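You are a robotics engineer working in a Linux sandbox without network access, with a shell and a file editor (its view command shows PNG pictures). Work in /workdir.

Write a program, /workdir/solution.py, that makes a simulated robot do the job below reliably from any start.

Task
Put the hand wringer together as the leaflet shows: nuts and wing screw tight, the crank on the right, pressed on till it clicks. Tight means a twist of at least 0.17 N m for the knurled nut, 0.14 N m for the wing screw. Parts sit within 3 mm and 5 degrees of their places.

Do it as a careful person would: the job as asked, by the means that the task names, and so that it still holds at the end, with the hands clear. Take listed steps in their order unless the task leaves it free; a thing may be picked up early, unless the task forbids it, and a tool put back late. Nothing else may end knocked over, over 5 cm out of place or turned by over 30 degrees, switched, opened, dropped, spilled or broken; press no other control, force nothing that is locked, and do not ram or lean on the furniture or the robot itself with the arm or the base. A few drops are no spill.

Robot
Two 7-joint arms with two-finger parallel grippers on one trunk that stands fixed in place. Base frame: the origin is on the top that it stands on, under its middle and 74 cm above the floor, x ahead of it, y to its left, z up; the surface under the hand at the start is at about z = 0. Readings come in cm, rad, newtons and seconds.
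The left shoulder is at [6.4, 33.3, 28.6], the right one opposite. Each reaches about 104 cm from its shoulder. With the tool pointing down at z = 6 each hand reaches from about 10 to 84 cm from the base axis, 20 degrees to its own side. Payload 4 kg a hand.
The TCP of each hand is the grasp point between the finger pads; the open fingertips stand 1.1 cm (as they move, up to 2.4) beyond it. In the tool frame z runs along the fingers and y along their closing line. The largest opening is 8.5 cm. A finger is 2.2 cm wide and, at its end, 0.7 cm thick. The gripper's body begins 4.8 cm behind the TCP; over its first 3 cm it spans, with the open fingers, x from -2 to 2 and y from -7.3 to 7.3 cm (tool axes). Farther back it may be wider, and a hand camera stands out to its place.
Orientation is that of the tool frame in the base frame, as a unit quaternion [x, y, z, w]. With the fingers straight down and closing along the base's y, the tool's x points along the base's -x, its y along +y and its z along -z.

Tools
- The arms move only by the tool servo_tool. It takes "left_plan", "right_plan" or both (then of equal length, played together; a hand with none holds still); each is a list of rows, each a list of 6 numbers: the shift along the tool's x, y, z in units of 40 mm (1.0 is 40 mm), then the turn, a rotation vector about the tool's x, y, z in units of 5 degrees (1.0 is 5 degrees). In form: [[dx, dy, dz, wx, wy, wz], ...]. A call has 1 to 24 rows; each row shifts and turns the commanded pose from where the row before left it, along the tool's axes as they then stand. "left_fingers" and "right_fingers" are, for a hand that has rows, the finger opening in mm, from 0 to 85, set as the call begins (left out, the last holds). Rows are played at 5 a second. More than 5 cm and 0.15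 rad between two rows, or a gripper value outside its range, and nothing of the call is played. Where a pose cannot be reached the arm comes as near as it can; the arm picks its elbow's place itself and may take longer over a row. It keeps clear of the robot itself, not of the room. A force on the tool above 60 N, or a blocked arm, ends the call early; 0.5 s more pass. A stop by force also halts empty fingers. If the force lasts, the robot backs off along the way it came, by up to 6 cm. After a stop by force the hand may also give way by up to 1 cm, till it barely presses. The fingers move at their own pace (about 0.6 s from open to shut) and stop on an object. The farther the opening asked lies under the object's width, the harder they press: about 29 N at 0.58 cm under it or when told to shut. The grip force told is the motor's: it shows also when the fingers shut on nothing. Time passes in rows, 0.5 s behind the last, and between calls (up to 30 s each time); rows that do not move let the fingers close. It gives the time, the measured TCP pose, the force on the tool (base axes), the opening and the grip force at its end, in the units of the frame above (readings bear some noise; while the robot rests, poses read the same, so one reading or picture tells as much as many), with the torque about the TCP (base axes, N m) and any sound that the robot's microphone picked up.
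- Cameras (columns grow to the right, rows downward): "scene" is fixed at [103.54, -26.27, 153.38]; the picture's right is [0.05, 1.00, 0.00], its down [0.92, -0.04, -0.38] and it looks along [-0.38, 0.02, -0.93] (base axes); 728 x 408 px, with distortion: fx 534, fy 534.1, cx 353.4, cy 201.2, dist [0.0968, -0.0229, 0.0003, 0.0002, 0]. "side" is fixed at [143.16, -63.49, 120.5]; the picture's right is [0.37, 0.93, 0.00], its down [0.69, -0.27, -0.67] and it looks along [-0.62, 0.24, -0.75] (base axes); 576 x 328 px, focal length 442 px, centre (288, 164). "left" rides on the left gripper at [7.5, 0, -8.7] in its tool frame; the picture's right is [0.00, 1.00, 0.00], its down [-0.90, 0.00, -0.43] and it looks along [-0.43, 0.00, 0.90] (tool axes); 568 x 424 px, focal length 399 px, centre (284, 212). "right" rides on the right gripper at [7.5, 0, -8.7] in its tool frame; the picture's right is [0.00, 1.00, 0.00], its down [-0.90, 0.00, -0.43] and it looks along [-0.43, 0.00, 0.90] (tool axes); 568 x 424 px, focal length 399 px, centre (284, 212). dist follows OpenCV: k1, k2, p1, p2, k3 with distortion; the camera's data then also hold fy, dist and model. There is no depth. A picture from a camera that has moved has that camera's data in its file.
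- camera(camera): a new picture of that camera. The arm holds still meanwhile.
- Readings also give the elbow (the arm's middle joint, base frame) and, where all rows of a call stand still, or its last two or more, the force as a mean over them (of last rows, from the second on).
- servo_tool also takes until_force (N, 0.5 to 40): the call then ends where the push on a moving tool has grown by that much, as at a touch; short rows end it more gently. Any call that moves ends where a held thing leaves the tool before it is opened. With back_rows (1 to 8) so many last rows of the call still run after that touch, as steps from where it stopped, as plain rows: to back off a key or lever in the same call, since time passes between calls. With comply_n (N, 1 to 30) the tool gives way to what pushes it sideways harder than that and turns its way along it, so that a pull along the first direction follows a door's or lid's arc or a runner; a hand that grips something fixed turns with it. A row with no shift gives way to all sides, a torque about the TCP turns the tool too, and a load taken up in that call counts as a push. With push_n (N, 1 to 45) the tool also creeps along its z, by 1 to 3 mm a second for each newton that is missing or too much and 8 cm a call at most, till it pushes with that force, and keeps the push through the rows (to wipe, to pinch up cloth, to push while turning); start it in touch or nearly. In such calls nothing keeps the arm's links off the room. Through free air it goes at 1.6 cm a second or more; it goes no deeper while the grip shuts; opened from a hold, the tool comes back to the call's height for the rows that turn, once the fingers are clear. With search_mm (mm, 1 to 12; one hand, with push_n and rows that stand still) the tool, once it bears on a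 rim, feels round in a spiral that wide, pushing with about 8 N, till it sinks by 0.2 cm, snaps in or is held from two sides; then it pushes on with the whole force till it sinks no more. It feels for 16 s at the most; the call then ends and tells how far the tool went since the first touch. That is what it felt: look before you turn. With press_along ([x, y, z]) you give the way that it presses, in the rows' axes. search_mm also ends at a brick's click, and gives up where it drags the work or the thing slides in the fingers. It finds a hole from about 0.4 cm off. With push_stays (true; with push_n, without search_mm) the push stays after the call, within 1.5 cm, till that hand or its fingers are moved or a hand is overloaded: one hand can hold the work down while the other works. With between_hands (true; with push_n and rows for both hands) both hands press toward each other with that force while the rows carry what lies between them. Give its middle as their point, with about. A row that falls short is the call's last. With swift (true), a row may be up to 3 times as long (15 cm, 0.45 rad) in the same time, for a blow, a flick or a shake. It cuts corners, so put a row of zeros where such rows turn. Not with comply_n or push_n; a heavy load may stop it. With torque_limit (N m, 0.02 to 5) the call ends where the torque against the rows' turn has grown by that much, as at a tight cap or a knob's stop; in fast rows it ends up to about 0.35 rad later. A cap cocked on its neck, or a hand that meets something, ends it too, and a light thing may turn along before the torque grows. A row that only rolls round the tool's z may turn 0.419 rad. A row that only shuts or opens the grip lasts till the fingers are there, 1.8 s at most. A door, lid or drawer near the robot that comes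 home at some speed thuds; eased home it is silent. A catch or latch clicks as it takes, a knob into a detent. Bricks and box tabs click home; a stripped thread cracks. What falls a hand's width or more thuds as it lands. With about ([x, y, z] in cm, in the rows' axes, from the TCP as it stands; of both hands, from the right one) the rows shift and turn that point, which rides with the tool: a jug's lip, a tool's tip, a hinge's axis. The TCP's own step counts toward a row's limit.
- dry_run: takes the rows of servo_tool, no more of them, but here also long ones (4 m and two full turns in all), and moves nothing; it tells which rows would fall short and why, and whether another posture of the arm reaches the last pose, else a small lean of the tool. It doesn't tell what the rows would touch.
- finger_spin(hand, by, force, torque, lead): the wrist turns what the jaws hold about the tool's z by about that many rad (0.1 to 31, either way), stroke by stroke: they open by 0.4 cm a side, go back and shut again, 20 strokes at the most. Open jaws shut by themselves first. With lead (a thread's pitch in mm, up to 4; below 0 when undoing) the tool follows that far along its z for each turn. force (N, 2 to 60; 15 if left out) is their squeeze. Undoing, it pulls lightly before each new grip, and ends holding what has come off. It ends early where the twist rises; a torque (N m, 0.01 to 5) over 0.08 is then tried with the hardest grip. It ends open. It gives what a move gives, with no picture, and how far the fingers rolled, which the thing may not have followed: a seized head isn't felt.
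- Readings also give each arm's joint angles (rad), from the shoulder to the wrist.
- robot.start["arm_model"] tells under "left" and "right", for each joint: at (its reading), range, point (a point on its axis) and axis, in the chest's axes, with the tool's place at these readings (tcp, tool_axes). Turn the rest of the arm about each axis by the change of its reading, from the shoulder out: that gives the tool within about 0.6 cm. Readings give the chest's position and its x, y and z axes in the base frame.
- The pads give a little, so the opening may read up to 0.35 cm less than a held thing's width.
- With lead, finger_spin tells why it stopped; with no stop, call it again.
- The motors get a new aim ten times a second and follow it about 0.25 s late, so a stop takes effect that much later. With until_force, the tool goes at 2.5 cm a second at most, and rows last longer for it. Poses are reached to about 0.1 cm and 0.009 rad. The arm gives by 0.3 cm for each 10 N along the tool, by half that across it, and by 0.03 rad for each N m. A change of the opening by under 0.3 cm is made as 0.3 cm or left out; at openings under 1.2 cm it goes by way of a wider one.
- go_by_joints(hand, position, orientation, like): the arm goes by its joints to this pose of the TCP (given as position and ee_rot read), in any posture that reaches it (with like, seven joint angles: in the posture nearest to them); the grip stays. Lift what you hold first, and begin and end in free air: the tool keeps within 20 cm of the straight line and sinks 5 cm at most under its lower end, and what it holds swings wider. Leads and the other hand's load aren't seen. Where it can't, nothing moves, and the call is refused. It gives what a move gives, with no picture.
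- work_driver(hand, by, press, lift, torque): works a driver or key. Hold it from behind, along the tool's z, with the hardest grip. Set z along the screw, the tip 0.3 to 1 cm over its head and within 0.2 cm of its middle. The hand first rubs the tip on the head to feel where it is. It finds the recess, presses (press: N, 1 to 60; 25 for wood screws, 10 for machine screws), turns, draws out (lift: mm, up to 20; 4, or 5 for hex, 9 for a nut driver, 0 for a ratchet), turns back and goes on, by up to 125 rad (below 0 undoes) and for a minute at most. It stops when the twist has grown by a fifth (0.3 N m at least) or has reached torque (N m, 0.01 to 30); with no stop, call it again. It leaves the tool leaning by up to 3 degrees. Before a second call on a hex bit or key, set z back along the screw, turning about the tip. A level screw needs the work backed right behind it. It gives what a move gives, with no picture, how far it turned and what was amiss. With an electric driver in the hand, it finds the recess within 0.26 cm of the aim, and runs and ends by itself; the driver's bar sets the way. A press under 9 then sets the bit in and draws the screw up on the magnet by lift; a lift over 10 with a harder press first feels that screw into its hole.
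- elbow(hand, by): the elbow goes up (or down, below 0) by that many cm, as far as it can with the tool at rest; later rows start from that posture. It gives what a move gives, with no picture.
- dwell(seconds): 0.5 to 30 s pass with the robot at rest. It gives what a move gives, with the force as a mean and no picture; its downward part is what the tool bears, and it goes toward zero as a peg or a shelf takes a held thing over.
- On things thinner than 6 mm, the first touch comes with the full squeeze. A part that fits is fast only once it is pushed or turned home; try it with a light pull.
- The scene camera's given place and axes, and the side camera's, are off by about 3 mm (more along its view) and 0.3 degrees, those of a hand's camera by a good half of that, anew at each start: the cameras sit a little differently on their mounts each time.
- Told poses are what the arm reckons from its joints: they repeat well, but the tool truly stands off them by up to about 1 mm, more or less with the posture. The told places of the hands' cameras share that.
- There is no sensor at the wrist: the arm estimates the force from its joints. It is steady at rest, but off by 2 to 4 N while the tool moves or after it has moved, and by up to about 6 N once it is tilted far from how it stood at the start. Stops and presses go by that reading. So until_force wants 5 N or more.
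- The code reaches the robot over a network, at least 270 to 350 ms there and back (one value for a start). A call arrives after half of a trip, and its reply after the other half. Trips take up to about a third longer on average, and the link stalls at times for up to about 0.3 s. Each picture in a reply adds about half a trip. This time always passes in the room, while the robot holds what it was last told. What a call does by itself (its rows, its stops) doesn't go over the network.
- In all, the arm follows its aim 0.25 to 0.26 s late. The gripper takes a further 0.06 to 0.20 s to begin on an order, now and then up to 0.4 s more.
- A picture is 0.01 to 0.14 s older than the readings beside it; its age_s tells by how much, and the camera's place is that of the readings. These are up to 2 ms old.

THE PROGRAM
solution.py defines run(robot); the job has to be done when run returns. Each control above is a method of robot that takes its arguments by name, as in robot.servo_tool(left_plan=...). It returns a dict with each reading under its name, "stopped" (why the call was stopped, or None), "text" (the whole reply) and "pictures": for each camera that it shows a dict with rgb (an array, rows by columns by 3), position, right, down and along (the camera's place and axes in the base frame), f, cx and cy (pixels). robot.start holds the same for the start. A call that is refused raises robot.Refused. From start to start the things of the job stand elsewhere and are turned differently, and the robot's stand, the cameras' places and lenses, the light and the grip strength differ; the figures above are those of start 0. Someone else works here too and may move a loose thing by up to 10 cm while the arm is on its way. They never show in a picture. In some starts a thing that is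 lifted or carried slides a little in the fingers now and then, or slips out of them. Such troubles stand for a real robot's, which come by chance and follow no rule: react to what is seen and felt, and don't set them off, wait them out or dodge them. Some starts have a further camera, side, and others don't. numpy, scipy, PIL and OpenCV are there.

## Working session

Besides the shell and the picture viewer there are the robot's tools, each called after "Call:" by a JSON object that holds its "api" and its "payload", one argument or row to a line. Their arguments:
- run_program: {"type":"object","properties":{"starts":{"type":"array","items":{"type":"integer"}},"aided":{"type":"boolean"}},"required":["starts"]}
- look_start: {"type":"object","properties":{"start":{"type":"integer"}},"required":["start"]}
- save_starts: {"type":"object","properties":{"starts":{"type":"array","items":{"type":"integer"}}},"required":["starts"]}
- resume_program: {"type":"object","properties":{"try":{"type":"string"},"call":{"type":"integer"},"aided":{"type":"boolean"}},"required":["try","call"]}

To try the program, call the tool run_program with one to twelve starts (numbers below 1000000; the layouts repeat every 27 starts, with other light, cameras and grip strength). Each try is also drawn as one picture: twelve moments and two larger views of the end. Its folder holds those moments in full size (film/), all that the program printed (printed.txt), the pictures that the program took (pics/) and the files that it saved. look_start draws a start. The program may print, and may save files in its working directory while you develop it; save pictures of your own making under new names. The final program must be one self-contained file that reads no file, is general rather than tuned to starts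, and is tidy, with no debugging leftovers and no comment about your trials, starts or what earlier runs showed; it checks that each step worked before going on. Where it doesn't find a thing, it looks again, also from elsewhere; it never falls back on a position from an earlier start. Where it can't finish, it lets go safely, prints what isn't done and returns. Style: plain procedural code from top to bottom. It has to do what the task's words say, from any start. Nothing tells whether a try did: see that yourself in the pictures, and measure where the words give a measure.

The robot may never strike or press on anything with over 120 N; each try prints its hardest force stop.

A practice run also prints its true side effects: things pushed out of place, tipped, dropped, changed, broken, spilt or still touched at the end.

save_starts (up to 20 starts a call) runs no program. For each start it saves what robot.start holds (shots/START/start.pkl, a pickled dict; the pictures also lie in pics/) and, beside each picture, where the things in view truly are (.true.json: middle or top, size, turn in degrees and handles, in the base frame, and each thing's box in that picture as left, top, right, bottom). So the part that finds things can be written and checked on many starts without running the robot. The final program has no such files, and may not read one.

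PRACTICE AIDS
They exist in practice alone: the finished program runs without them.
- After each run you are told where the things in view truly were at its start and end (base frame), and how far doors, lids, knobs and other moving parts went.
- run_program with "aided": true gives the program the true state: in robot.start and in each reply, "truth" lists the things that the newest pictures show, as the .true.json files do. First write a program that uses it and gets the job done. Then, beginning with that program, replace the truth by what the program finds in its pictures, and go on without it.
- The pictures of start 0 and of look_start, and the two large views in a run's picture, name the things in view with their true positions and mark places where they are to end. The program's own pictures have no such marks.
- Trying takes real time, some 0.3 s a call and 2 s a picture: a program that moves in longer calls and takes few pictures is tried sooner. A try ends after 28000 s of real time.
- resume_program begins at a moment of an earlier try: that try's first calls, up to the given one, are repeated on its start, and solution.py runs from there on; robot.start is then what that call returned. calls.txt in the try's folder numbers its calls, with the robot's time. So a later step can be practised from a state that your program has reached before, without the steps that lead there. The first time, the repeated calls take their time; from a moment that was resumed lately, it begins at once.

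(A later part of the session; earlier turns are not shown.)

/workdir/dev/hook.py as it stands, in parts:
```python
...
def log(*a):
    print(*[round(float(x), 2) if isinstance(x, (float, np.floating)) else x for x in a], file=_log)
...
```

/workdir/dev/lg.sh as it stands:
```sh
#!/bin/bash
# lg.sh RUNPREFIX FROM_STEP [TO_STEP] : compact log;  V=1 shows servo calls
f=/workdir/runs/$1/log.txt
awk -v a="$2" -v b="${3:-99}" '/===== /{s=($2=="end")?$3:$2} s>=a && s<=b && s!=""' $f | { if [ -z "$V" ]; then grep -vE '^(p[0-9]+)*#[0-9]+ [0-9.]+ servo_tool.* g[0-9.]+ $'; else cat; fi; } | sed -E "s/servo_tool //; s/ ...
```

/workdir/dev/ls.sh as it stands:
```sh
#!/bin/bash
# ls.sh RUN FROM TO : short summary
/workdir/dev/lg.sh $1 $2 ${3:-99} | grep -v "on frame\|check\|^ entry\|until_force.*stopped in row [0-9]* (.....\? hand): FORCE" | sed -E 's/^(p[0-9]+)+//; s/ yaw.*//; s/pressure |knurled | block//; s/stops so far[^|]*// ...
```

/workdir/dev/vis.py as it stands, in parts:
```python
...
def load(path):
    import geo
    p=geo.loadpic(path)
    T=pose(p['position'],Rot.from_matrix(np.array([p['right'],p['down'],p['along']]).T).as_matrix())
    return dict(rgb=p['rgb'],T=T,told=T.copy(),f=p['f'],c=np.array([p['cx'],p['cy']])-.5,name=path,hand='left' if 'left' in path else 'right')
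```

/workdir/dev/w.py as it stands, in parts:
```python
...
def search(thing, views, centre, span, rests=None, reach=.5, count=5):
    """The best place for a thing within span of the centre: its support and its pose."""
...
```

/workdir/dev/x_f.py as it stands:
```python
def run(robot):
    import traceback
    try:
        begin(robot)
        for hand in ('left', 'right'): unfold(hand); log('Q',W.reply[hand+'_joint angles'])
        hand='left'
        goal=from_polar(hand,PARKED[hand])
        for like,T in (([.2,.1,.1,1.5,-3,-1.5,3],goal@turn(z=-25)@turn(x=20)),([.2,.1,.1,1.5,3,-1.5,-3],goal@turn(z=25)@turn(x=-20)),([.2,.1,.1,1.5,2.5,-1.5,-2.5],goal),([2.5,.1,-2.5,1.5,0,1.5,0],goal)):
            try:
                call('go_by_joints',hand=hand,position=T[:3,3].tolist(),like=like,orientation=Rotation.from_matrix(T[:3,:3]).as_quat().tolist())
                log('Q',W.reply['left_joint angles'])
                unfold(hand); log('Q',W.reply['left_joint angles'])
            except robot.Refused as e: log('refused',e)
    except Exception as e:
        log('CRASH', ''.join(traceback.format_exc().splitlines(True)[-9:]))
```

```bash
cd /workdir; cat > dev/t_tmp.py <<'EOF'
import glob,re
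import numpy as np, collections
rows=collections.defaultdict(list)
for f in sorted(glob.glob('/workdir/runs/02[69]_*/log.txt')):
    L=open(f).read().split('\n');name=None
    for i,l in enumerate(L):
        m=re.search(r'(plan|relay|rescue) (.*?) (left|right)',l)
        if m: name=m.group(2)
        m=re.search(r'in hand (\d) ([\d.]+) ([\d.]+) (.*)',l)
        if m: rows[name,m.group(1)].append(float(m.group(3)))
for k,r in sorted(rows.items()): print(k,len(r),sorted(r)[:6],np.median(r))
EOF
python3 dev/t_tmp.py; K=170 dev/ls.sh 029_start30 1 6 | grep -v elbow | head -75
```

```text
('bearing block', '1') 12 [0.51, 0.72, 0.72, 0.76, 0.78, 0.78] 0.795
('bearing block', '2') 55 [0.74, 0.75, 0.75, 0.75, 0.76, 0.78] 0.86
('crank', '1') 2 [0.6, 0.89] 0.745
('crank', '2') 19 [0.66, 0.7, 0.7, 0.71, 0.72, 0.72] 0.73
('drip pan', '1') 15 [0.43, 0.49, 0.57, 0.61, 0.62, 0.62] 0.68
('drip pan', '2') 36 [0.56, 0.57, 0.61, 0.61, 0.62, 0.62] 0.67
('feed board', '1') 15 [0.7, 0.73, 0.85, 0.86, 0.88, 0.88] 0.92
('feed board', '2') 37 [0.52, 0.54, 0.62, 0.64, 0.7, 0.74] 0.87
('knurled nut', '1') 2 [0.88, 0.93] 0.905
('knurled nut', '2') 28 [0.51, 0.59, 0.61, 0.66, 0.72, 0.76] 0.795
('long roller', '2') 33 [0.6, 0.61, 0.62, 0.67, 0.7, 0.71] 0.77
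('pressure bar', '1') 14 [0.52, 0.57, 0.77, 0.79, 0.81, 0.84] 0.92
('pressure bar', '2') 22 [0.45, 0.48, 0.75, 0.79, 0.79, 0.8] 0.85
('pressure block', '1') 19 [0.68, 0.77, 0.78, 0.78, 0.82, 0.83] 0.87
('pressure block', '2') 52 [0.59, 0.64, 0.66, 0.66, 0.67, 0.69] 0.81
('short roller', '1') 1 [0.96] 0.96
('short roller', '2') 35 [0.73, 0.75, 0.75, 0.79, 0.79, 0.79] 0.87
('spring', '1') 19 [0.76, 0.77, 0.77, 0.77, 0.79, 0.79] 0.84
('spring', '2') 66 [0.6, 0.69, 0.7, 0.7, 0.71, 0.71] 0.83
('thrust pad', '1') 3 [0.78, 0.84, 0.85] 0.84
('thrust pad', '2') 16 [0.69, 0.71, 0.73, 0.75, 0.78, 0.79] 0.81
('top bar', '1') 11 [0.43, 0.44, 0.59, 0.63, 0.66, 0.69] 0.69
('top bar', '2') 18 [0.78, 0.81, 0.83, 0.83, 0.84, 0.84] 0.855
('wing screw', '2') 15 [0.43, 0.43, 0.52, 0.54, 0.54, 0.55] 0.62
===== 1 bearing call 65 clock 154.3 cpu 48 wall 325
plan bearing right 2.0 [22.98 12.62 6.57] [180. 24.07 -88.08]
MISHAP the fingers did not close on the bearing
 guesses bearing 15 [(0.87, [29.1, 10.3, 2.8]), (0.8, [29.1, 10.3, 2.9]), (0.14, [41.6, 7.8, 3.4]), (0.33, [28.4, -10.5, 2.4]), (0.4, [45.9, 9.2, 3.3])]
 inspect bearing 3 askew 0.91 0.92 [29.12 10.32 0.03] [0.24 -0.05 -2.06] level 0.89 [29.12 10.31 -0. ] [0.08 0. -2.08]
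plan bearing right 2.0 [29.09 9.58 6.56] [180. 24.08 -92.08]
 stop 4.05 short -0.19 [0.03 -0.04 -0.19] err 0.18 0.08 TRUE bearing [-13.01 -0.02 24.09] off [0.07 0.04 -0.1 ] tilt 0
 sits bearing 0.6 0.67 short 0.38 [-12.95 0.01 7.87] [-0.06 -0.23 -0.01]
===== 2 bearing call 125 clock 281.4 cpu 61 wall 490
plan bearing left 0.0 [9.35 13.27 6.72] [179.96 -0.05 108.09]
INJECT bearing [17.6 4.6 26.5]
#142 314.9 {left: 3, left_fingers: 33.0} [17.58 4.65 30.47] [-179.8 0.1 89.96] F[-0.2, 0.0, -0.9] w3.31 g0.1 heard: thud
MISHAP the bearing has slipped out of the fingers
 guesses bearing 15 [(0.93, [24.6, 16.3, 1.4]), (0.21, [12.7, 0.5, 10.2]), (0.83, [24.6, 16.3, 1.7]), (0.21, [19.8, -12.0, 4.8]), (0.28, [-12.7, 14.7, 2.8]), (0.09, [-15.
#157 dry left hand would fall short: row 16, 17, 18, 19, 20, 21, 22, 23, 24 (row 16: the arm would meet the robots body; short by 2.8 cm and 0.14 rad; another posture of 
#158 dry left hand would fall short: row 19, 22, 23, 24 (row 19: the arm would meet the robots body; short by 1.0 cm and 0.035 rad; another posture of the arm reaches the
#161 dry left hand would fall short: row 18, 19, 20, 21, 22, 23, 24 (row 18: the arm would meet the robots body; short by 2.3 cm and 0.052 rad; another posture of the arm
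#162 dry left hand would fall short: row 15, 16, 17, 18, 19, 20, 21, 22, 23, 24 (row 15: the arm would meet the robots body; short by 3.2 cm and 0.244 rad; another postur
#163 dry left hand would fall short: row 16, 19, 20, 21, 22, 23, 24 (row 16: the arm would meet the robots body; short by 1.0 cm and 0.087 rad; another posture of the arm
 inspect bearing 2 askew 0.86 0.87 [23.38 13.86 1.41] [-17.36 89.76 46.89] level 0.86 [23.39 13.84 1.44] [30.52 89.93 94.82]
relay bearing left 4.0 [24.41 15.97 3.08] [179.96 15.06 -115.71]
 put down [38.18 18. 1.45] [-0. 90. 0.] 0.32
relay bearing left 4.0 [42.18 18. 2.65] [180. 45. 0.]
#184 dry left hand would fall short: row 17, 18, 19, 20, 21, 22, 23, 24 (row 17: the arm would meet the robots body; short by 0.0 cm and 0.087 rad; another posture of the
#185 dry left hand would fall short: row 17, 18, 19, 20, 21, 22, 23, 24 (row 17: the arm would meet the robots body; short by 0.0 cm and 0.087 rad; another posture of the
#186 dry left hand would fall short: row 17, 18, 19, 20, 21, 22, 23, 24 (row 17: the arm would meet the robots body; short by 0.0 cm and 0.105 rad; another posture of the
relay bearing left 4.0 [41.82 18. 2.92] [180. 30. 0.]
#190 dry left hand would fall short: row 22, 23, 24 (row 22: the arm would meet the robots body; short by 6.5 cm and 0.192 rad; another posture of the arm reaches the las
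#191 dry left hand would fall short: row 22, 23, 24 (row 22: the arm would meet the robots body; short by 3.7 cm and 0.122 rad; another posture of the arm reaches the las
#192 dry left hand would fall short: row 21, 22, 23, 24 (row 21: the arm would meet the robots body; short by 2.5 cm and 0.087 rad; another posture of the arm reaches the
relay bearing right 4.0 [41.82 18. 2.92] [180. 30. 0.]
 put down [39. 16. 1.45] [-45. 90. 0.] 0.29
relay bearing left 4.0 [41.83 18.83 2.65] [180. 45. 45.]
 put down [41. 18. 0.] [0. 0. 45.] 0.23
plan bearing left 0.0 [41. 18. 6.71] [180. 0. 135.]
 stop 1.2 short -0.1 [-0.05 0.05 -0.1 ] err 0.16 0.07 TRUE bearing [13.01 -0.01 23.98] off [-0.06 0.07 -0.12] tilt 1
 sits bearing 0.74 0.68 short 0.38 [12.97 -0.03 7.87] [0.07 -0.09 0.28]
===== 3 long roller call 293 clock 604.3 cpu 92 wall 821
plan long roller right 0.0 [-26.98 -13.19 3.37] [179.94 0. -179.96]
 stop 0.0 short -0.05 [-0.07 -0.07 -0.05] err 0.24 0.12 TRUE long roller [0.92 -0.08 15.98] off [-0.05 -0.02 0.01] tilt 90
 sits long roller 0.94 0.73 short 0.69 [-0.06 -0.09 9.77] [0. -0.22 -0.04]
===== 4 short roller call 318 clock 660.3 cpu 100 wall 881
plan short roller right 1.0 [9.28 -13.2 3.37] [179.94 -11.93 179.83]
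 stop 0.0 short -0.09 [-0.02 0.04 -0.09] err 0.21 0.07 TRUE short roller [0.07 -0.08 15.88] off [0.09 0.01 0.01] tilt 90
 sits short roller 0.94 0.78 short 0.76 [-0.02 0.02 13.29] [-0.01 -0.1 0.17]
===== 5 block call 342 clock 708.8 cpu 106 wall 935
relay block right 5.0 [19.68 0.47 2.65] [-179.94 24.04 -30.91]
 guesses block 15 [(0.32, [17.9, -8.3, 1.4]), (0.76, [18.8, -9.0, 1.5])]
 inspect block 3 askew 0.91 0.99 [18.89 -9.05 0.07] [-0.51 -0.02 159.99] level 0.91 [18.88 -9.05 0.02] [0.06 0.02 -20.05]
MISHAP something has been moved near the block
relay block left 3.0 [14.58 13.51 2.8 ] [179.93 -0.02 161.1 ]
 in hand 1 0.62 0.92 [-0.03 -0.03 4.66]
 put down [41. 18. 0.] [0. 0. 0.] 0.4
plan block right 3.0 [41. 16.96 2.53] [-180. 36. -90.]
#402 854.6 {right: 24} [-36.99 9.23 23.17] [142.8 28.08 -143.09] F[-0.8, -2.6, 0.0] w2.23 g0.1 heard: thud | stopped in row 20 (right hand): the held thing left the tool;
MISHAP the block has slipped out of the fingers
 guesses block 15 [(0.47, [-57.1, 7.2, 1.4]), (0.67, [-57.5, 7.3, 1.7]), (0.31, [-74.5, -4.6, 2.5])]
 inspect block 3 askew 0.88 0.99 [-57.57 7.34 0.13] [-0.37 0.23 -96.13] level 0.84 [-57.57 7.33 0.02] [-0.02 0.07 -95.97]
none block
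rescue block right 2.9 -0.7
 put down [38. -3. 0.] [0. 0. 0.] 0.31
 inspect block 3 askew 0.87 0.98 [38.12 -3.03 0.03] [0.39 -0.31 0.39] level 0.87 [38.12 -3.03 -0.01] [0.07 -0.01 0.34]
plan block right 0.0 [38.11 -3.04 2.86] [-179.99 0.07 -89.66]
 stop 1.5 short -0.1 [0.02 -0.01 -0.1 ] err 0.08 0.06 TRUE block [-13.01 -0.02 22.79] off [-0.01 -0.06 -0.03] tilt 0
 sits block 0.87 0.59 short 0.38 [-12.97 -0.03 13.83] [0.31 -0.03 -0.1 ]
===== 6 block call 475 clock 1024.6 cpu 160 wall 1280
none block
MISHAP the block cannot be taken up
 guesses block 15 [(0.83, [-57.5, 7.4, 1.5]), (0.78, [-57.4, 7.2, 1.8])]
 inspect block 3 askew 0.9 0.98 [-57.55 7.32 0.01] [-0.11 0.99 -96.16] level 0.89 [-57.55 7.29 0. ] [-0.01 0.07 -96.13]
none block
MISHAP the block cannot be taken up
 guesses block 15 [(0.85, [-57.5, 7.4, 1.5]), (0.77, [-57.5, 7.3, 1.7])]
 inspect block 3 askew 0.9 0.98 [-57.57 7.33 0.06] [-0.18 0.78 -96.12] level 0.91 [-57.57 7.32 0.03] [-0.01 0.07 -96.08]
none block
```

```bash
cd /workdir; python3 - <<'EOF'
import pickle,glob,numpy as np
f=glob.glob('runs/017_*/map.pkl')[0]
m=pickle.load(open(f,'rb'));print(type(m),len(m)); print(m[0] if isinstance(m,list) else list(m.items())[0])
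EOF
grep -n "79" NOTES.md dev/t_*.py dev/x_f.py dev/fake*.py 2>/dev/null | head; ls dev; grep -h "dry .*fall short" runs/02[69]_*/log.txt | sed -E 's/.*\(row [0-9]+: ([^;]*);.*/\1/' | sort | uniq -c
```

```text
<class 'dict'> 4
('out', [('right', array([[ 4.50941963e-01,  7.70261444e-01, -4.50941963e-01,
         2.71770897e+01],
       [ 5.44657091e-01, -6.37728239e-01, -5.44657091e-01,
        -1.39200532e+00],
       [-7.07106781e-01,  8.65956056e-17, -7.07106781e-01,
         1.20000000e+01],
       [ 0.00000000e+00,  0.00000000e+00,  0.00000000e+00,
         1.00000000e+00]]), 24, ['right hand would fall short: row 21, 22 (row 21: the arm would meet the other arm; short by 0.4 cm and 0.017 rad; another posture of the arm reaches the last pose)']), ('left', array([[-4.24125575e-02, -9.98199554e-01,  4.24125575e-02,
         2.72601415e+01],
       [-7.05833674e-01,  5.99804140e-02,  7.05833674e-01,
        -1.13426713e+01],
       [-7.07106781e-01,  8.65956056e-17, -7.07106781e-01,
         6.73719805e+00],
       [ 0.00000000e+00,  0.00000000e+00,  0.00000000e+00,
         1.00000000e+00]]), 24, []), ('right', array([[ 8.17491014e-01, -3.30067553e-01, -4.71978657e-01,
        -2.52773725e+00],
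       [-2.85846886e-01, -9.43957314e-01,  1.65033776e-01,
         1.46733257e+01],
       [-5.00000000e-01,  1.06057524e-16, -8.66025404e-01,
         6.12739958e+00],
       [ 0.00000000e+00,  0.00000000e+00,  0.00000000e+00,
         1.00000000e+00]]), 24, []), ('left', array([[ 1.31487288e-01,  9.90691579e-01, -3.52319125e-02,
         5.24534546e+01],
       [ 9.56934582e-01, -1.36125657e-01, -2.56409849e-01,
        -1.09438181e+01],
       [-2.58819045e-01,  1.18291797e-16, -9.65925826e-01,
         2.50000000e+01],
       [ 0.00000000e+00,  0.00000000e+00,  0.00000000e+00,
         1.00000000e+00]]), 18, []), ('right', array([[ 4.68090810e-01,  8.41340988e-01, -2.70252355e-01,
         2.52434787e+01],
       [ 7.28622669e-01, -5.40504710e-01, -4.20670494e-01,
        -1.63537538e+00],
       [-5.00000000e-01,  1.06057524e-16, -8.66025404e-01,
         6.66866671e+00],
       [ 0.00000000e+00,  0.00000000e+00,  0.00000000e+00,
         1.00000000e+00]]), 24, []), ('left', array([[-5.05479632e-01, -8.52141757e-01, -1.35442859e-01,
         2.01537776e+01],
       [-8.23105731e-01,  5.23311022e-01, -2.20550516e-01,
        -2.95800878e+01],
       [ 2.58819045e-01,  8.65956056e-17, -9.65925826e-01,
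         6.93214410e+00],
       [ 0.00000000e+00,  0.00000000e+00,  0.00000000e+00,
         1.00000000e+00]]), 21, []), ('right', array([[-5.34276970e-01, -7.87018101e-01,  3.08464953e-01,
        -1.11581283e+01],
       [-6.81577669e-01,  6.16929905e-01,  3.93509051e-01,
        -3.10704189e+01],
       [-5.00000000e-01,  1.06057524e-16, -8.66025404e-01,
         6.81228529e+00],
       [ 0.00000000e+00,  0.00000000e+00,  0.00000000e+00,
         1.00000000e+00]]), 24, []), ('left', array([[-4.22112569e-01, -8.99460005e-01,  1.13104722e-01,
        -1.01355693e+01],
       [-8.68811649e-01,  4.37003088e-01,  2.32797380e-01,
        -2.00721473e+01],
       [-2.58819045e-01,  1.18291797e-16, -9.65925826e-01,
         4.80589210e+00],
       [ 0.00000000e+00,  0.00000000e+00,  0.00000000e+00,
         1.00000000e+00]]), 24, ['left hand would fall short: row 17, 18, 19, 20, 21, 22, 23, 24 (row 17: the arm would meet the other arm; short by 3.1 cm and 0.07 rad; another posture of the arm reaches the last pose)']), ('right', array([[-2.78607120e-01, -8.30368767e-01,  4.82561688e-01,
         1.52174479e+01],
       [-4.15184384e-01,  5.57214241e-01,  7.19120447e-01,
        -4.09621160e+01],
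       [-8.66025404e-01,  6.12323400e-17, -5.00000000e-01,
         2.50000000e+01],
       [ 0.00000000e+00,  0.00000000e+00,  0.00000000e+00,
         1.00000000e+00]]), 21, []), ('left', array([[ 7.74018152e-01, -5.98232531e-01,  2.07397539e-01,
         3.48176811e+01],
       [-5.77848252e-01, -8.01322556e-01, -1.54833972e-01,
         4.14083967e+00],
       [ 2.58819045e-01,  8.65956056e-17, -9.65925826e-01,
         2.50000000e+01],
       [ 0.00000000e+00,  0.00000000e+00,  0.00000000e+00,
         1.00000000e+00]]), 8, []), ('right', array([[ 9.97372483e-01,  7.24439821e-02,  8.87182908e-18,
        -7.90262298e+00],
       [ 7.24439821e-02, -9.97372483e-01, -1.22142902e-16,
         7.78404056e+00],
       [ 0.00000000e+00,  1.22464680e-16, -1.00000000e+00,
         5.10069853e+00],
       [ 0.00000000e+00,  0.00000000e+00,  0.00000000e+00,
         1.00000000e+00]]), 24, ["right hand would fall short: row 20, 21, 22, 23, 24 (row 20: the arm would meet the robot's body; short by 0.9 cm and 0.0 rad; another posture of the arm reaches the last pose)"]), ('left', array([[-8.71442545e-01, -4.90497595e-01, -6.00686310e-17,
        -1.19404535e+01],
       [-4.90497595e-01,  8.71442545e-01,  1.06720932e-16,
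        -3.46117520e+01],
       [ 0.00000000e+00,  1.22464680e-16, -1.00000000e+00,
         6.53232838e+00],
       [ 0.00000000e+00,  0.00000000e+00,  0.00000000e+00,
         1.00000000e+00]]), 24, ['left hand would fall short: row 16, 17, 18, 19, 20, 21, 22, 23, 24 (row 16: the arm would meet the other arm; short by 2.5 cm and 0.052 rad; another posture of the arm reaches the last pose)']), ('right', array([[ 7.44105148e-01,  6.68062518e-01,  8.18140625e-17,
         2.88300766e+01],
       [ 6.68062518e-01, -7.44105148e-01, -9.11265988e-17,
        -1.13195115e+01],
       [ 0.00000000e+00,  1.22464680e-16, -1.00000000e+00,
         3.00000000e+00],
       [ 0.00000000e+00,  0.00000000e+00,  0.00000000e+00,
         1.00000000e+00]]), 15, []), ('left', array([[-8.49772835e-01, -1.92825066e-01, -4.90616575e-01,
         5.03560668e+00],
       [-1.66991406e-01,  9.81233150e-01, -9.64125332e-02,
        -1.31448545e+01],
       [ 5.00000000e-01,  4.48251839e-17, -8.66025404e-01,
         6.31027562e+00],
       [ 0.00000000e+00,  0.00000000e+00,  0.00000000e+00,
         1.00000000e+00]]), 24, []), ('right', array([[-6.59379033e-01,  7.51810674e-01,  9.20702536e-17,
         2.04319005e+01],
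       [ 7.51810674e-01,  6.59379033e-01,  8.07506423e-17,
        -4.23582496e+00],
       [ 0.00000000e+00,  1.22464680e-16, -1.00000000e+00,
         4.28735039e+00],
       [ 0.00000000e+00,  0.00000000e+00,  0.00000000e+00,
         1.00000000e+00]]), 24, []), ('left', array([[-9.94013974e-01,  1.09253008e-01,  1.33796346e-17,
         2.94903489e+01],
       [ 1.09253008e-01,  9.94013974e-01,  1.21731603e-16,
        -3.43543835e+01],
       [ 0.00000000e+00,  1.22464680e-16, -1.00000000e+00,
         4.24669924e+00],
       [ 0.00000000e+00,  0.00000000e+00,  0.00000000e+00,
         1.00000000e+00]]), 24, []), ('right', array([[ 4.78176896e-01,  8.68867251e-01, -1.28127113e-01,
         4.50035014e+01],
       [ 8.39261317e-01, -4.95045150e-01, -2.24879392e-01,
        -3.95584786e+01],
       [-2.58819045e-01,  1.18291797e-16, -9.65925826e-01,
         3.00000000e+00],
       [ 0.00000000e+00,  0.00000000e+00,  0.00000000e+00,
         1.00000000e+00]]), 18, []), ('left', array([[ 3.47541989e-02, -9.99395890e-01, -1.22390698e-16,
         3.43295102e+01],
       [-9.99395890e-01, -3.47541989e-02, -4.25616184e-18,
         1.05279586e+01],
       [ 0.00000000e+00,  1.22464680e-16, -1.00000000e+00,
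         3.23189379e+00],
       [ 0.00000000e+00,  0.00000000e+00,  0.00000000e+00,
         1.00000000e+00]]), 12, []), ('right', array([[-2.88191878e-01,  9.43006145e-01,  1.66387658e-01,
         2.24157198e+01],
       [ 8.16667277e-01,  3.32775317e-01, -4.71503072e-01,
        -2.37643361e+01],
       [-5.00000000e-01,  1.06057524e-16, -8.66025404e-01,
         5.99292945e+00],
       [ 0.00000000e+00,  0.00000000e+00,  0.00000000e+00,
         1.00000000e+00]]), 24, []), ('left', array([[-8.36465632e-01, -5.00090852e-01,  2.24130290e-01,
         7.34441136e+01],
       [-4.83050669e-01,  8.65972944e-01,  1.29433037e-01,
         6.92921038e+00],
       [-2.58819045e-01,  1.18291797e-16, -9.65925826e-01,
         2.50000000e+01],
       [ 0.00000000e+00,  0.00000000e+00,  0.00000000e+00,
         1.00000000e+00]]), 22, ['left hand would fall short: row 20 (row 20: joint 4 at its end (1 is at the shoulder); short by 1.8 cm and 0.105 rad; another posture of the arm reaches the last pose)']), ('right', array([[ 3.18083543e-01,  9.48062688e-01,  1.16104194e-16,
         2.08757744e+01],
       [ 9.48062688e-01, -3.18083543e-01, -3.89539993e-17,
         2.29115071e-01],
       [ 0.00000000e+00,  1.22464680e-16, -1.00000000e+00,
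         2.50000000e+01],
       [ 0.00000000e+00,  0.00000000e+00,  0.00000000e+00,
         1.00000000e+00]]), 18, []), ('left', array([[ 7.01023142e-01, -5.87158757e-01, -4.04735900e-01,
         3.03389638e+01],
       [-5.08494399e-01, -8.09471800e-01,  2.93579378e-01,
         2.00944381e+00],
       [-5.00000000e-01,  1.06057524e-16, -8.66025404e-01,
         3.00000000e+00],
       [ 0.00000000e+00,  0.00000000e+00,  0.00000000e+00,
         1.00000000e+00]]), 12, []), ('right', array([[-6.08942946e-02, -9.98144220e-01, -1.22237412e-16,
         5.84239106e+01],
       [-9.98144220e-01,  6.08942946e-02,  7.45740030e-18,
        -4.48250937e+00],
       [ 0.00000000e+00,  1.22464680e-16, -1.00000000e+00,
         2.50000000e+01],
       [ 0.00000000e+00,  0.00000000e+00,  0.00000000e+00,
         1.00000000e+00]]), 20, []), ('left', array([[-9.86870061e-01, -1.61516199e-01, -1.97800296e-17,
         5.04648773e+01],
       [-1.61516199e-01,  9.86870061e-01,  1.20856726e-16,
        -1.40876811e+01],
       [ 0.00000000e+00,  1.22464680e-16, -1.00000000e+00,
         3.00000000e+00],
       [ 0.00000000e+00,  0.00000000e+00,  0.00000000e+00,
         1.00000000e+00]]), 22, []), ('right', array([[-1.90968875e-01, -9.81596092e-01, -1.20210851e-16,
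         5.52614214e+01],
       [-9.81596092e-01,  1.90968875e-01,  2.33869421e-17,
         2.26947187e+00],
       [ 0.00000000e+00,  1.22464680e-16, -1.00000000e+00,
         3.00000000e+00],
       [ 0.00000000e+00,  0.00000000e+00,  0.00000000e+00,
         1.00000000e+00]]), 23, []), ('left', array([[ 4.83517337e-01,  7.29672509e-01, -4.83517337e-01,
         2.97816177e+01],
       [ 5.15956379e-01, -6.83796776e-01, -5.15956379e-01,
        -2.12014582e+01],
       [-7.07106781e-01,  8.65956056e-17, -7.07106781e-01,
         3.07633209e+00],
       [ 0.00000000e+00,  0.00000000e+00,  0.00000000e+00,
         1.00000000e+00]]), 22, []), ('right', array([[ 4.41303137e-01, -4.70112926e-01,  7.64359456e-01,
         6.53903539e+01],
       [-2.35056463e-01, -8.82606275e-01, -4.07129737e-01,
         1.46685076e+01],
       [ 8.66025404e-01, -4.48251839e-17, -5.00000000e-01,
         2.50000000e+01],
       [ 0.00000000e+00,  0.00000000e+00,  0.00000000e+00,
         1.00000000e+00]]), 24, ['right hand would fall short: row 20, 21, 22, 23, 24 (row 20: the arm would meet the other arm; short by 8.1 cm and 0.105 rad; no clear posture reaches the last pose from here; it does with the tool turned by [0.227, -0.122, 0.454] rad about the base axes)']), ('left', array([[ 4.67769728e-01, -8.41579057e-01, -2.70066978e-01,
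         3.35774258e+01],
       [-7.28828843e-01, -5.40133956e-01,  4.20789528e-01,
        -1.67821880e+01],
       [-5.00000000e-01,  1.06057524e-16, -8.66025404e-01,
         6.15467905e+00],
       [ 0.00000000e+00,  0.00000000e+00,  0.00000000e+00,
         1.00000000e+00]]), 15, []), ('right', array([[-1.32451755e-01, -9.82299885e-01,  1.32451755e-01,
         3.15179466e+01],
       [-6.94590910e-01,  1.87315069e-01,  6.94590910e-01,
         9.27454012e+00],
       [-7.07106781e-01,  8.65956056e-17, -7.07106781e-01,
         2.60383591e+00],
       [ 0.00000000e+00,  0.00000000e+00,  0.00000000e+00,
         1.00000000e+00]]), 24, []), ('left', array([[ 3.97111164e-01,  9.17770518e-01,  1.12394473e-16,
         2.24691838e+01],
       [ 9.17770518e-01, -3.97111164e-01, -4.86320916e-17,
        -1.59341579e+01],
       [ 0.00000000e+00,  1.22464680e-16, -1.00000000e+00,
         5.62008476e+00],
       [ 0.00000000e+00,  0.00000000e+00,  0.00000000e+00,
         1.00000000e+00]]), 16, []), ('right', array([[-6.84899158e-01, -2.48648921e-01,  6.84899158e-01,
         3.19108666e+01],
       [-1.75821338e-01,  9.68593679e-01,  1.75821338e-01,
         8.58537935e+00],
       [-7.07106781e-01,  8.65956056e-17, -7.07106781e-01,
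         4.63827181e+00],
       [ 0.00000000e+00,  0.00000000e+00,  0.00000000e+00,
         1.00000000e+00]]), 24, []), ('left', array([[-8.01325760e-01, -5.98228239e-01, -7.32618298e-17,
         2.96981379e+01],
       [-5.98228239e-01,  8.01325760e-01,  9.81341027e-17,
        -8.85408985e+00],
       [ 0.00000000e+00,  1.22464680e-16, -1.00000000e+00,
         2.50000000e+01],
       [ 0.00000000e+00,  0.00000000e+00,  0.00000000e+00,
         1.00000000e+00]]), 19, []), ('right', array([[ 4.37266745e-01,  8.99331860e-01,  1.10136388e-16,
         1.79003850e-01],
       [ 8.99331860e-01, -4.37266745e-01, -5.35497320e-17,
         8.94151194e+00],
       [ 0.00000000e+00,  1.22464680e-16, -1.00000000e+00,
         4.95378492e+00],
       [ 0.00000000e+00,  0.00000000e+00,  0.00000000e+00,
         1.00000000e+00]]), 24, []), ('left', array([[-6.69631198e-01, -7.20694083e-01, -1.79427139e-01,
         5.77919979e+01],
       [-6.96137028e-01,  6.93253229e-01, -1.86529354e-01,
         1.09532636e+01],
       [ 2.58819045e-01,  8.65956056e-17, -9.65925826e-01,
         2.50000000e+01],
       [ 0.00000000e+00,  0.00000000e+00,  0.00000000e+00,
         1.00000000e+00]]), 20, []), ('right', array([[ 4.53724660e-01,  8.51769870e-01,  2.61958054e-01,
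         7.27263130e+01],
       [ 7.37654345e-01, -5.23916109e-01,  4.25884935e-01,
         9.10080544e+00],
       [ 5.00000000e-01,  4.48251839e-17, -8.66025404e-01,
         1.20000000e+01],
       [ 0.00000000e+00,  0.00000000e+00,  0.00000000e+00,
         1.00000000e+00]]), 24, []), ('left', array([[ 7.05966374e-01,  5.67711009e-02, -7.05966374e-01,
         1.52714031e+01],
       [ 4.01432305e-02, -9.98387221e-01, -4.01432305e-02,
        -1.40185951e+01],
       [-7.07106781e-01,  8.65956056e-17, -7.07106781e-01,
         5.37326618e+00],
       [ 0.00000000e+00,  0.00000000e+00,  0.00000000e+00,
         1.00000000e+00]]), 17, []), ('right', array([[ 7.01118269e-01, -7.13045000e-01, -8.73228277e-17,
         4.63075275e+01],
       [-7.13045000e-01, -7.01118269e-01, -8.58622244e-17,
         7.23942530e-01],
       [ 0.00000000e+00,  1.22464680e-16, -1.00000000e+00,
         2.50000000e+01],
       [ 0.00000000e+00,  0.00000000e+00,  0.00000000e+00,
         1.00000000e+00]]), 20, []), ('left', array([[ 7.72648419e-01,  6.00127307e-01,  2.07030520e-01,
         2.38188229e+01],
       [ 5.79678465e-01, -7.99904504e-01,  1.55324377e-01,
         1.05168230e+00],
       [ 2.58819045e-01,  8.65956056e-17, -9.65925826e-01,
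         4.17830144e+00],
       [ 0.00000000e+00,  0.00000000e+00,  0.00000000e+00,
         1.00000000e+00]]), 13, []), ('right', array([[ 5.48461670e-01,  6.31173188e-01, -5.48461670e-01,
         3.84661632e+01],
       [ 4.46306841e-01, -7.75641932e-01, -4.46306841e-01,
< truncated lines 271-5343 >
...94600448e-17,
         2.15051263e+01],
       [-5.67184309e-01, -8.23590894e-01, -1.00860795e-16,
        -9.86234916e+00],
       [ 0.00000000e+00,  1.22464680e-16, -1.00000000e+00,
         6.02009269e+00],
       [ 0.00000000e+00,  0.00000000e+00,  0.00000000e+00,
         1.00000000e+00]]), 14, []), ('right', array([[-9.65325467e-01,  3.52518012e-02,  2.58658179e-01,
         3.98038300e+01],
       [ 3.40506252e-02,  9.99378462e-01, -9.12383753e-03,
        -5.14069564e+01],
       [-2.58819045e-01,  1.18291797e-16, -9.65925826e-01,
         2.50000000e+01],
       [ 0.00000000e+00,  0.00000000e+00,  0.00000000e+00,
         1.00000000e+00]]), 23, []), ('left', array([[-5.64850912e-01,  8.11194315e-01, -1.51351346e-01,
        -1.09317931e+01],
       [ 7.83553539e-01,  5.84776695e-01,  2.09952538e-01,
        -1.33920326e+00],
       [ 2.58819045e-01,  8.65956056e-17, -9.65925826e-01,
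         6.65881474e+00],
       [ 0.00000000e+00,  0.00000000e+00,  0.00000000e+00,
         1.00000000e+00]]), 24, ["left hand would fall short: row 19, 20, 21, 22, 23, 24 (row 19: the arm would meet the robot's body; short by 1.6 cm and 0.087 rad; no clear posture reaches the last pose from here; it does with the tool turned by [0.262, -0.035, -0.052] rad about the base axes)"]), ('right', array([[-6.94381595e-01, -5.97588710e-01,  4.00901401e-01,
         5.87191636e+01],
       [-5.17527004e-01,  8.01802802e-01,  2.98794355e-01,
        -6.48894613e+01],
       [-5.00000000e-01,  1.06057524e-16, -8.66025404e-01,
         2.50000000e+01],
       [ 0.00000000e+00,  0.00000000e+00,  0.00000000e+00,
         1.00000000e+00]]), 21, []), ('left', array([[ 8.26678982e-01,  2.97997451e-01, -4.77283333e-01,
         3.46638375e+01],
       [ 2.58073363e-01, -9.54566666e-01, -1.48998726e-01,
         7.50750211e+00],
       [-5.00000000e-01,  1.06057524e-16, -8.66025404e-01,
         4.67949967e+00],
       [ 0.00000000e+00,  0.00000000e+00,  0.00000000e+00,
         1.00000000e+00]]), 13, []), ('right', array([[ 4.29863972e-01,  8.95516689e-01, -1.15181704e-01,
        -1.13853041e+01],
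       [ 8.65002698e-01, -4.45027932e-01, -2.31776774e-01,
        -5.33202300e+00],
       [-2.58819045e-01,  1.18291797e-16, -9.65925826e-01,
         2.72285602e+00],
       [ 0.00000000e+00,  0.00000000e+00,  0.00000000e+00,
         1.00000000e+00]]), 24, ["right hand would fall short: row 18, 19, 20, 21, 22, 23, 24 (row 18: the arm would meet the robot's body; short by 1.2 cm and 0.017 rad; no clear posture reaches the last pose from here; it does with the tool turned by [0.227, -0.122, 0.0] rad about the base axes)"]), ('left', array([[ 1.14970219e-01, -9.86693315e-01,  1.14970219e-01,
         6.01915043e+01],
       [-6.97697534e-01, -1.62592443e-01, -6.97697534e-01,
        -2.51178976e+01],
       [ 7.07106781e-01,  1.96277821e-32, -7.07106781e-01,
         1.20000000e+01],
       [ 0.00000000e+00,  0.00000000e+00,  0.00000000e+00,
         1.00000000e+00]]), 21, []), ('right', array([[ 8.09972309e-01, -5.86468122e-01, -7.18216308e-17,
         2.58819850e+01],
       [-5.86468122e-01, -8.09972309e-01, -9.91929996e-17,
        -4.89200545e+00],
       [ 0.00000000e+00,  1.22464680e-16, -1.00000000e+00,
         3.64633690e+00],
       [ 0.00000000e+00,  0.00000000e+00,  0.00000000e+00,
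         1.00000000e+00]]), 17, []), ('left', array([[ 1.17122639e-01, -9.92621479e-01, -3.13829167e-02,
         3.48799535e+01],
       [-9.58798722e-01, -1.21254279e-01,  2.56909343e-01,
        -1.74482710e+01],
       [-2.58819045e-01,  1.18291797e-16, -9.65925826e-01,
         2.57721828e+00],
       [ 0.00000000e+00,  0.00000000e+00,  0.00000000e+00,
         1.00000000e+00]]), 16, []), ('right', array([[ 6.30267812e-01,  4.53348620e-01, -6.30267812e-01,
         2.75724315e+01],
       [ 3.20565883e-01, -8.91333287e-01, -3.20565883e-01,
        -1.26379340e+01],
       [-7.07106781e-01,  8.65956056e-17, -7.07106781e-01,
         5.85319580e+00],
       [ 0.00000000e+00,  0.00000000e+00,  0.00000000e+00,
         1.00000000e+00]]), 24, []), ('left', array([[-9.42052130e-01, -2.20954439e-01, -2.52422107e-01,
         3.57637131e+01],
       [-2.13425599e-01,  9.75284131e-01, -5.71872170e-02,
        -2.27735551e+01],
       [ 2.58819045e-01,  8.65956056e-17, -9.65925826e-01,
         1.20000000e+01],
       [ 0.00000000e+00,  0.00000000e+00,  0.00000000e+00,
         1.00000000e+00]]), 24, []), ('right', array([[ 8.04503290e-01, -5.53448961e-01, -2.15566007e-01,
         3.87782723e+01],
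       [-5.34590645e-01, -8.32883093e-01,  1.43243132e-01,
        -1.46696625e+01],
       [-2.58819045e-01,  1.18291797e-16, -9.65925826e-01,
         2.50000000e+01],
       [ 0.00000000e+00,  0.00000000e+00,  0.00000000e+00,
         1.00000000e+00]]), 13, []), ('left', array([[-8.96596103e-01,  4.42849217e-01,  5.42333876e-17,
        -3.42595149e+00],
       [ 4.42849217e-01,  8.96596103e-01,  1.09801355e-16,
        -1.89384795e+01],
       [ 0.00000000e+00,  1.22464680e-16, -1.00000000e+00,
         3.21881634e+00],
       [ 0.00000000e+00,  0.00000000e+00,  0.00000000e+00,
         1.00000000e+00]]), 24, []), ('right', array([[ 7.00445663e-01,  1.36937015e-01, -7.00445663e-01,
         4.64381845e+01],
       [ 9.68290920e-02, -9.90579756e-01, -9.68290920e-02,
        -3.76938794e+01],
       [-7.07106781e-01,  8.65956056e-17, -7.07106781e-01,
         3.00000000e+00],
       [ 0.00000000e+00,  0.00000000e+00,  0.00000000e+00,
         1.00000000e+00]]), 19, []), ('left', array([[ 5.28973823e-01,  7.91780016e-01, -3.05403179e-01,
         3.26884500e+01],
       [ 6.85701608e-01, -6.10806358e-01, -3.95890008e-01,
        -1.60386915e+01],
       [-5.00000000e-01,  1.06057524e-16, -8.66025404e-01,
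         2.52400593e+00],
       [ 0.00000000e+00,  0.00000000e+00,  0.00000000e+00,
         1.00000000e+00]]), 19, []), ('right', array([[ 6.51139918e-01,  6.59309546e-01, -3.75935807e-01,
         3.28298957e+01],
       [ 5.70978816e-01, -7.51871613e-01, -3.29654773e-01,
        -2.42739719e+01],
       [-5.00000000e-01,  1.06057524e-16, -8.66025404e-01,
         3.52785177e+00],
       [ 0.00000000e+00,  0.00000000e+00,  0.00000000e+00,
         1.00000000e+00]]), 21, []), ('left', array([[ 5.33330705e-01, -8.33748384e-01, -1.42905532e-01,
         3.78712073e+01],
       [-8.05339097e-01, -5.52144575e-01,  2.15789961e-01,
        -2.11461150e+01],
       [-2.58819045e-01,  1.18291797e-16, -9.65925826e-01,
         3.00000000e+00],
       [ 0.00000000e+00,  0.00000000e+00,  0.00000000e+00,
         1.00000000e+00]]), 17, []), ('right', array([[-1.19843153e-01, -9.90378795e-01,  6.91914769e-02,
         4.37956465e+01],
       [-8.57693196e-01,  1.38382954e-01,  4.95189398e-01,
        -3.24669476e+01],
       [-5.00000000e-01,  1.06057524e-16, -8.66025404e-01,
         3.00000000e+00],
       [ 0.00000000e+00,  0.00000000e+00,  0.00000000e+00,
         1.00000000e+00]]), 17, []), ('left', array([[ 5.55054270e-01,  7.67606459e-01,  3.20460732e-01,
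         7.08759781e+01],
       [ 6.64766694e-01, -6.40921464e-01,  3.83803230e-01,
         5.17744290e+00],
       [ 5.00000000e-01,  4.48251839e-17, -8.66025404e-01,
         3.00000000e+00],
       [ 0.00000000e+00,  0.00000000e+00,  0.00000000e+00,
         1.00000000e+00]]), 16, []), ('right', array([[-9.44999997e-01, -2.07023419e-01,  2.53211986e-01,
         5.66193542e+01],
       [-1.99969267e-01,  9.78335987e-01,  5.35816037e-02,
        -4.52849336e+01],
       [-2.58819045e-01,  1.18291797e-16, -9.65925826e-01,
         3.00000000e+00],
       [ 0.00000000e+00,  0.00000000e+00,  0.00000000e+00,
         1.00000000e+00]]), 22, []), ('left', array([[ 6.62383617e-01,  3.49994126e-01, -6.62383617e-01,
         4.52488782e+01],
       [ 2.47483220e-01, -9.36751895e-01, -2.47483220e-01,
         1.29565875e+00],
       [-7.07106781e-01,  8.65956056e-17, -7.07106781e-01,
         2.50000000e+01],
       [ 0.00000000e+00,  0.00000000e+00,  0.00000000e+00,
         1.00000000e+00]]), 17, []), ('right', array([[-6.14611249e-01, -4.94475506e-01,  6.14611249e-01,
        -3.91130709e+00],
       [-3.49646983e-01,  8.69191564e-01,  3.49646983e-01,
        -1.17461854e+01],
       [-7.07106781e-01,  8.65956056e-17, -7.07106781e-01,
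         5.34145007e+00],
       [ 0.00000000e+00,  0.00000000e+00,  0.00000000e+00,
         1.00000000e+00]]), 24, ["right hand would fall short: row 18, 22 (row 18: the arm would meet the robot's body; short by 2.0 cm and 0.122 rad; another posture of the arm reaches the last pose)"]), ('left', array([[ 6.99238401e-01, -1.48765980e-01,  6.99238401e-01,
         3.23194810e+01],
       [-1.05193433e-01, -9.88872430e-01, -1.05193433e-01,
        -2.23232782e+01],
       [ 7.07106781e-01,  1.96277821e-32, -7.07106781e-01,
         4.01198171e+00],
       [ 0.00000000e+00,  0.00000000e+00,  0.00000000e+00,
         1.00000000e+00]]), 17, []), ('right', array([[-2.88044635e-01, -9.57616984e-01, -1.17274257e-16,
         5.67996186e+01],
       [-9.57616984e-01,  2.88044635e-01,  3.52752940e-17,
        -3.63184690e+01],
       [ 0.00000000e+00,  1.22464680e-16, -1.00000000e+00,
         3.00000000e+00],
       [ 0.00000000e+00,  0.00000000e+00,  0.00000000e+00,
         1.00000000e+00]]), 14, []), ('left', array([[ 1.29145177e-01, -9.91625697e-01, -1.21439124e-16,
         1.99476678e+01],
       [-9.91625697e-01, -1.29145177e-01, -1.58157227e-17,
        -1.75432570e+00],
       [ 0.00000000e+00,  1.22464680e-16, -1.00000000e+00,
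         5.48000668e+00],
       [ 0.00000000e+00,  0.00000000e+00,  0.00000000e+00,
         1.00000000e+00]]), 12, []), ('right', array([[ 5.66807088e-01, -8.23850548e-01, -1.00892594e-16,
         2.85053771e+01],
       [-8.23850548e-01, -5.66807088e-01, -6.94138486e-17,
         3.53900447e+00],
       [ 0.00000000e+00,  1.22464680e-16, -1.00000000e+00,
         5.91136054e+00],
       [ 0.00000000e+00,  0.00000000e+00,  0.00000000e+00,
         1.00000000e+00]]), 21, []), ('left', array([[ 5.86007558e-01,  7.94946402e-01, -1.57020252e-01,
         4.35884794e+00],
       [ 7.67859260e-01, -6.06679667e-01, -2.05747269e-01,
        -1.45321938e+01],
       [-2.58819045e-01,  1.18291797e-16, -9.65925826e-01,
         3.65461988e+00],
       [ 0.00000000e+00,  0.00000000e+00,  0.00000000e+00,
         1.00000000e+00]]), 19, []), ('right', array([[ 5.23329627e-02, -9.97257500e-01, -5.23329627e-02,
         6.90716531e+01],
       [-7.05167541e-01, -7.40099856e-02,  7.05167541e-01,
         2.96232835e+00],
       [-7.07106781e-01,  8.65956056e-17, -7.07106781e-01,
         3.00000000e+00],
       [ 0.00000000e+00,  0.00000000e+00,  0.00000000e+00,
         1.00000000e+00]]), 24, []), ('left', array([[ 3.59941037e-01, -9.32975053e-01, -1.14256491e-16,
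         3.42876632e+01],
       [-9.32975053e-01, -3.59941037e-01, -4.40800639e-17,
         1.28130617e+01],
       [ 0.00000000e+00,  1.22464680e-16, -1.00000000e+00,
         3.70360863e+00],
       [ 0.00000000e+00,  0.00000000e+00,  0.00000000e+00,
         1.00000000e+00]]), 10, []), ('right', array([[ 9.41003294e-01,  3.38397400e-01,  4.14417293e-17,
         1.77221862e+01],
       [ 3.38397400e-01, -9.41003294e-01, -1.15239667e-16,
         3.31786695e-01],
       [ 0.00000000e+00,  1.22464680e-16, -1.00000000e+00,
         3.80347137e+00],
       [ 0.00000000e+00,  0.00000000e+00,  0.00000000e+00,
         1.00000000e+00]]), 20, []), ('left', array([[ 5.68545576e-01,  8.22651766e-01,  1.00745785e-16,
         2.21775527e+01],
       [ 8.22651766e-01, -5.68545576e-01, -6.96267520e-17,
         7.43938874e+00],
       [ 0.00000000e+00,  1.22464680e-16, -1.00000000e+00,
         4.97604376e+00],
       [ 0.00000000e+00,  0.00000000e+00,  0.00000000e+00,
         1.00000000e+00]]), 11, []), ('right', array([[ 1.66204328e-01,  9.86091335e-01,  1.20761360e-16,
         5.50260561e+01],
       [ 9.86091335e-01, -1.66204328e-01, -2.03541599e-17,
        -4.22875710e+01],
       [ 0.00000000e+00,  1.22464680e-16, -1.00000000e+00,
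         2.50000000e+01],
       [ 0.00000000e+00,  0.00000000e+00,  0.00000000e+00,
         1.00000000e+00]]), 18, []), ('left', array([[ 5.13600388e-01,  8.46921309e-01,  1.37618809e-01,
         4.95315125e+01],
       [ 8.18063166e-01, -5.31718248e-01,  2.19199365e-01,
         7.48332193e+00],
       [ 2.58819045e-01,  8.65956056e-17, -9.65925826e-01,
         3.00000000e+00],
       [ 0.00000000e+00,  0.00000000e+00,  0.00000000e+00,
         1.00000000e+00]]), 14, []), ('right', array([[ 8.77219615e-01,  4.18613317e-01, -2.35050287e-01,
         4.93394324e+01],
       [ 4.04349414e-01, -9.08164572e-01, -1.08345099e-01,
        -1.01643766e+01],
       [-2.58819045e-01,  1.18291797e-16, -9.65925826e-01,
         3.00000000e+00],
       [ 0.00000000e+00,  0.00000000e+00,  0.00000000e+00,
         1.00000000e+00]]), 18, []), ('left', array([[ 3.32222052e-01,  9.23492291e-01, -1.91808491e-01,
         4.61208808e+01],
       [ 7.99767784e-01, -3.83616982e-01, -4.61746145e-01,
        -1.47039900e+01],
       [-5.00000000e-01,  1.06057524e-16, -8.66025404e-01,
         3.00000000e+00],
       [ 0.00000000e+00,  0.00000000e+00,  0.00000000e+00,
         1.00000000e+00]]), 20, []), ('right', array([[-7.07065421e-01, -1.08158002e-02,  7.07065421e-01,
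        -3.34963416e+00],
       [-7.64792565e-03,  9.99941508e-01,  7.64792565e-03,
        -1.36505121e+01],
       [-7.07106781e-01,  8.65956056e-17, -7.07106781e-01,
         5.55755034e+00],
       [ 0.00000000e+00,  0.00000000e+00,  0.00000000e+00,
         1.00000000e+00]]), 24, ["right hand would fall short: row 17, 18, 19, 20, 21, 22, 23, 24 (row 17: the arm would meet the robot's body; short by 2.0 cm and 0.105 rad; another posture of the arm reaches the last pose)"]), ('left', array([[ 4.85944955e-01,  2.35435771e-01,  8.41681352e-01,
         6.48717368e+01],
       [ 1.17717886e-01, -9.71889910e-01,  2.03893359e-01,
        -1.88479302e+01],
       [ 8.66025404e-01, -4.48251839e-17, -5.00000000e-01,
         3.00000000e+00],
       [ 0.00000000e+00,  0.00000000e+00,  0.00000000e+00,
         1.00000000e+00]]), 19, [])])
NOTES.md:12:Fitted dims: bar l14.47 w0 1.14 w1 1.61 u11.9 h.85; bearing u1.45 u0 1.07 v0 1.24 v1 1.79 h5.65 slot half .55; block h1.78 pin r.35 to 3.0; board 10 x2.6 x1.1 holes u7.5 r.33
__pycache__
build.sh
cfg.json
dimfit.py
dv.py
fake.py
fake_more.py
fitfing.py
fitgeo.py
fk.sh
geo.pkl
geo.py
hook.py
kin.py
layouts.pkl
lg.sh
lib.py
ls.sh
map.pkl
mklay.py
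models.py
montage.py
old
show.py
sub.py
t1.py
t10.py
t11.py
t2.py
t3.py
t4.py
t5.py
t6.py
t7.py
t8.py
t9.py
t_edit.py
t_tmp.py
truth.py
vis.py
w.py
x_a.py
x_b.py
x_c.py
x_d.py
x_e.py
x_f.py
x_survey.py
     42 joint 1 at its end (1 is at the shoulder)
     57 joint 6, 7 at its end (1 is at the shoulder)
      3 joint 7 at its end (1 is at the shoulder)
      5 the arm would meet the other arm
     28 the arm would meet the robot's body
```

```bash
cd /workdir; K=200 dev/ls.sh 029_start32 0 6 | grep -v elbow | head -40;  K=170 dev/ls.sh 029_start28 9 9 | grep -v elbow | head -40
```

```text
===== 0 drip pan call 37 clock 65.5 cpu 44 wall 217
plan drip pan right 0.0 [31.19 -22.82 2.31] [-179.97 -0.06 179.66]
INJECT drip pan [-0.1 -2.9 13.3]
MISHAP the drip pan has slipped out of the fingers
 guesses drip pan 15 [(0.34, [2.4, -8.2, 14.7]), (0.74, [0.2, -0.7, 9.5])]
 inspect drip pan 3 askew 0.81 0.99 [-0.14 -1.45 8.35] [-89.24 0.08 -1.01] level 0.0 False
none drip pan
 inspect drip pan 3 askew 0.76 0.98 [-0.06 -1.05 6.47] [-25.73 -0.14 2.47] level 0.0 False
none drip pan
rescue drip pan right 0.2 -0.26
CRASH File "solution.py", line 1598, in fetch
 if not plan and not any(map(dislodge, things)):
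 ~~~^^^^^^^^^^^^^^^^^^^^^^^
 File "solution.py", line 1581, in dislodge
 put_down(plan.hand)
 ~~~~~~~~^^^^^^^^^^^
 File "solution.py", line 1515, in put_down
 raise Stuck(fthere is no room to put the {thing.name} down)
<run_path>.Stuck: there is no room to put the drip pan down

===== 9 bar call 528 clock 1047.9 cpu 119 wall 1360
plan bar right 0.0 [4.59 -21.68 2.47] [179.84 -0.03 179.96]
INJECT bar [-0. -13. 6.3]
MISHAP the bar has slipped out of the fingers
 guesses bar 15 [(0.07, [4.1, -29.8, 0.7]), (0.76, [0.3, -12.9, 2.4]), (0.49, [1.2, -11.2, 6.9])]
 inspect bar 3 askew 0.92 0.99 [-0.08 -13.05 0.79] [-6.2 -0.17 0.32] level 0.4 [-0.03 -9.83 -0.03] [0.16 0.01 0.04]
none bar
 inspect bar 3 askew 0.91 0.99 [-0.75 -11.22 0.93] [6.47 -3.29 -0.37] level 0.0 False
none bar
 inspect bar 3 askew 0.84 1.0 [-1.24 -11.31 1.2 ] [-8.43 -1.76 -0.84] level 0.0 False
none bar
 inspect bar 3 askew 0.76 1.0 [-0.33 -11.29 1.39] [-14.01 0.44 -0.65] level 0.0 False
none bar
 inspect bar 3 askew 0.91 1.0 [0.65 -10.96 0.96] [-0.69 1.61 -2.28] level 0.0 False
none bar
 inspect bar 3 askew 0.91 0.99 [2.84 -12.04 0.92] [-6.21 1.32 -1.4 ] level 0.0 False
MISHAP the bar cannot be taken up
 guesses bar 15 [(0.06, [3.9, -29.7, 0.7]), (0.87, [3.0, -11.9, 1.7])]
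 inspect bar 3 askew 0.82 0.98 [2.87 -12.09 0.7 ] [-7.41 1.41 -1.49] level 0.0 False
none bar
 inspect bar 3 askew 0.94 1.0 [1.82 -12.2 0.61] [14.89 -0. -2.21] level 0.35 [1.64 -9.51 -0.02] [0.16 0. -0.79]
none bar
rescue bar right 3.35 1.42
 put down [38. -3. 0.] [0. 0. 135.] 0.11
 inspect bar 3 askew 0.87 1.0 [37.83 -3.17 -0.12] [4.36 -0. 135.06] level 0.85 [37.86 -3.13 0. ] [0.11 0.11 -44.87]
plan bar right 0.0 [37.86 -3.13 2.52] [-179.89 0.11 -44.87]
 stop 0.0 short -0.02 [-0. -0.08 -0.02] err 0.05 0.09 TRUE bar [-0.02 0.11 22.21] off [-0.07 -0.01 0.04] tilt 0
 sits bar 0.81 0.8 short 0.68 [-0.03 -0.04 17.76] [-0.1 0.05 179.85]
```

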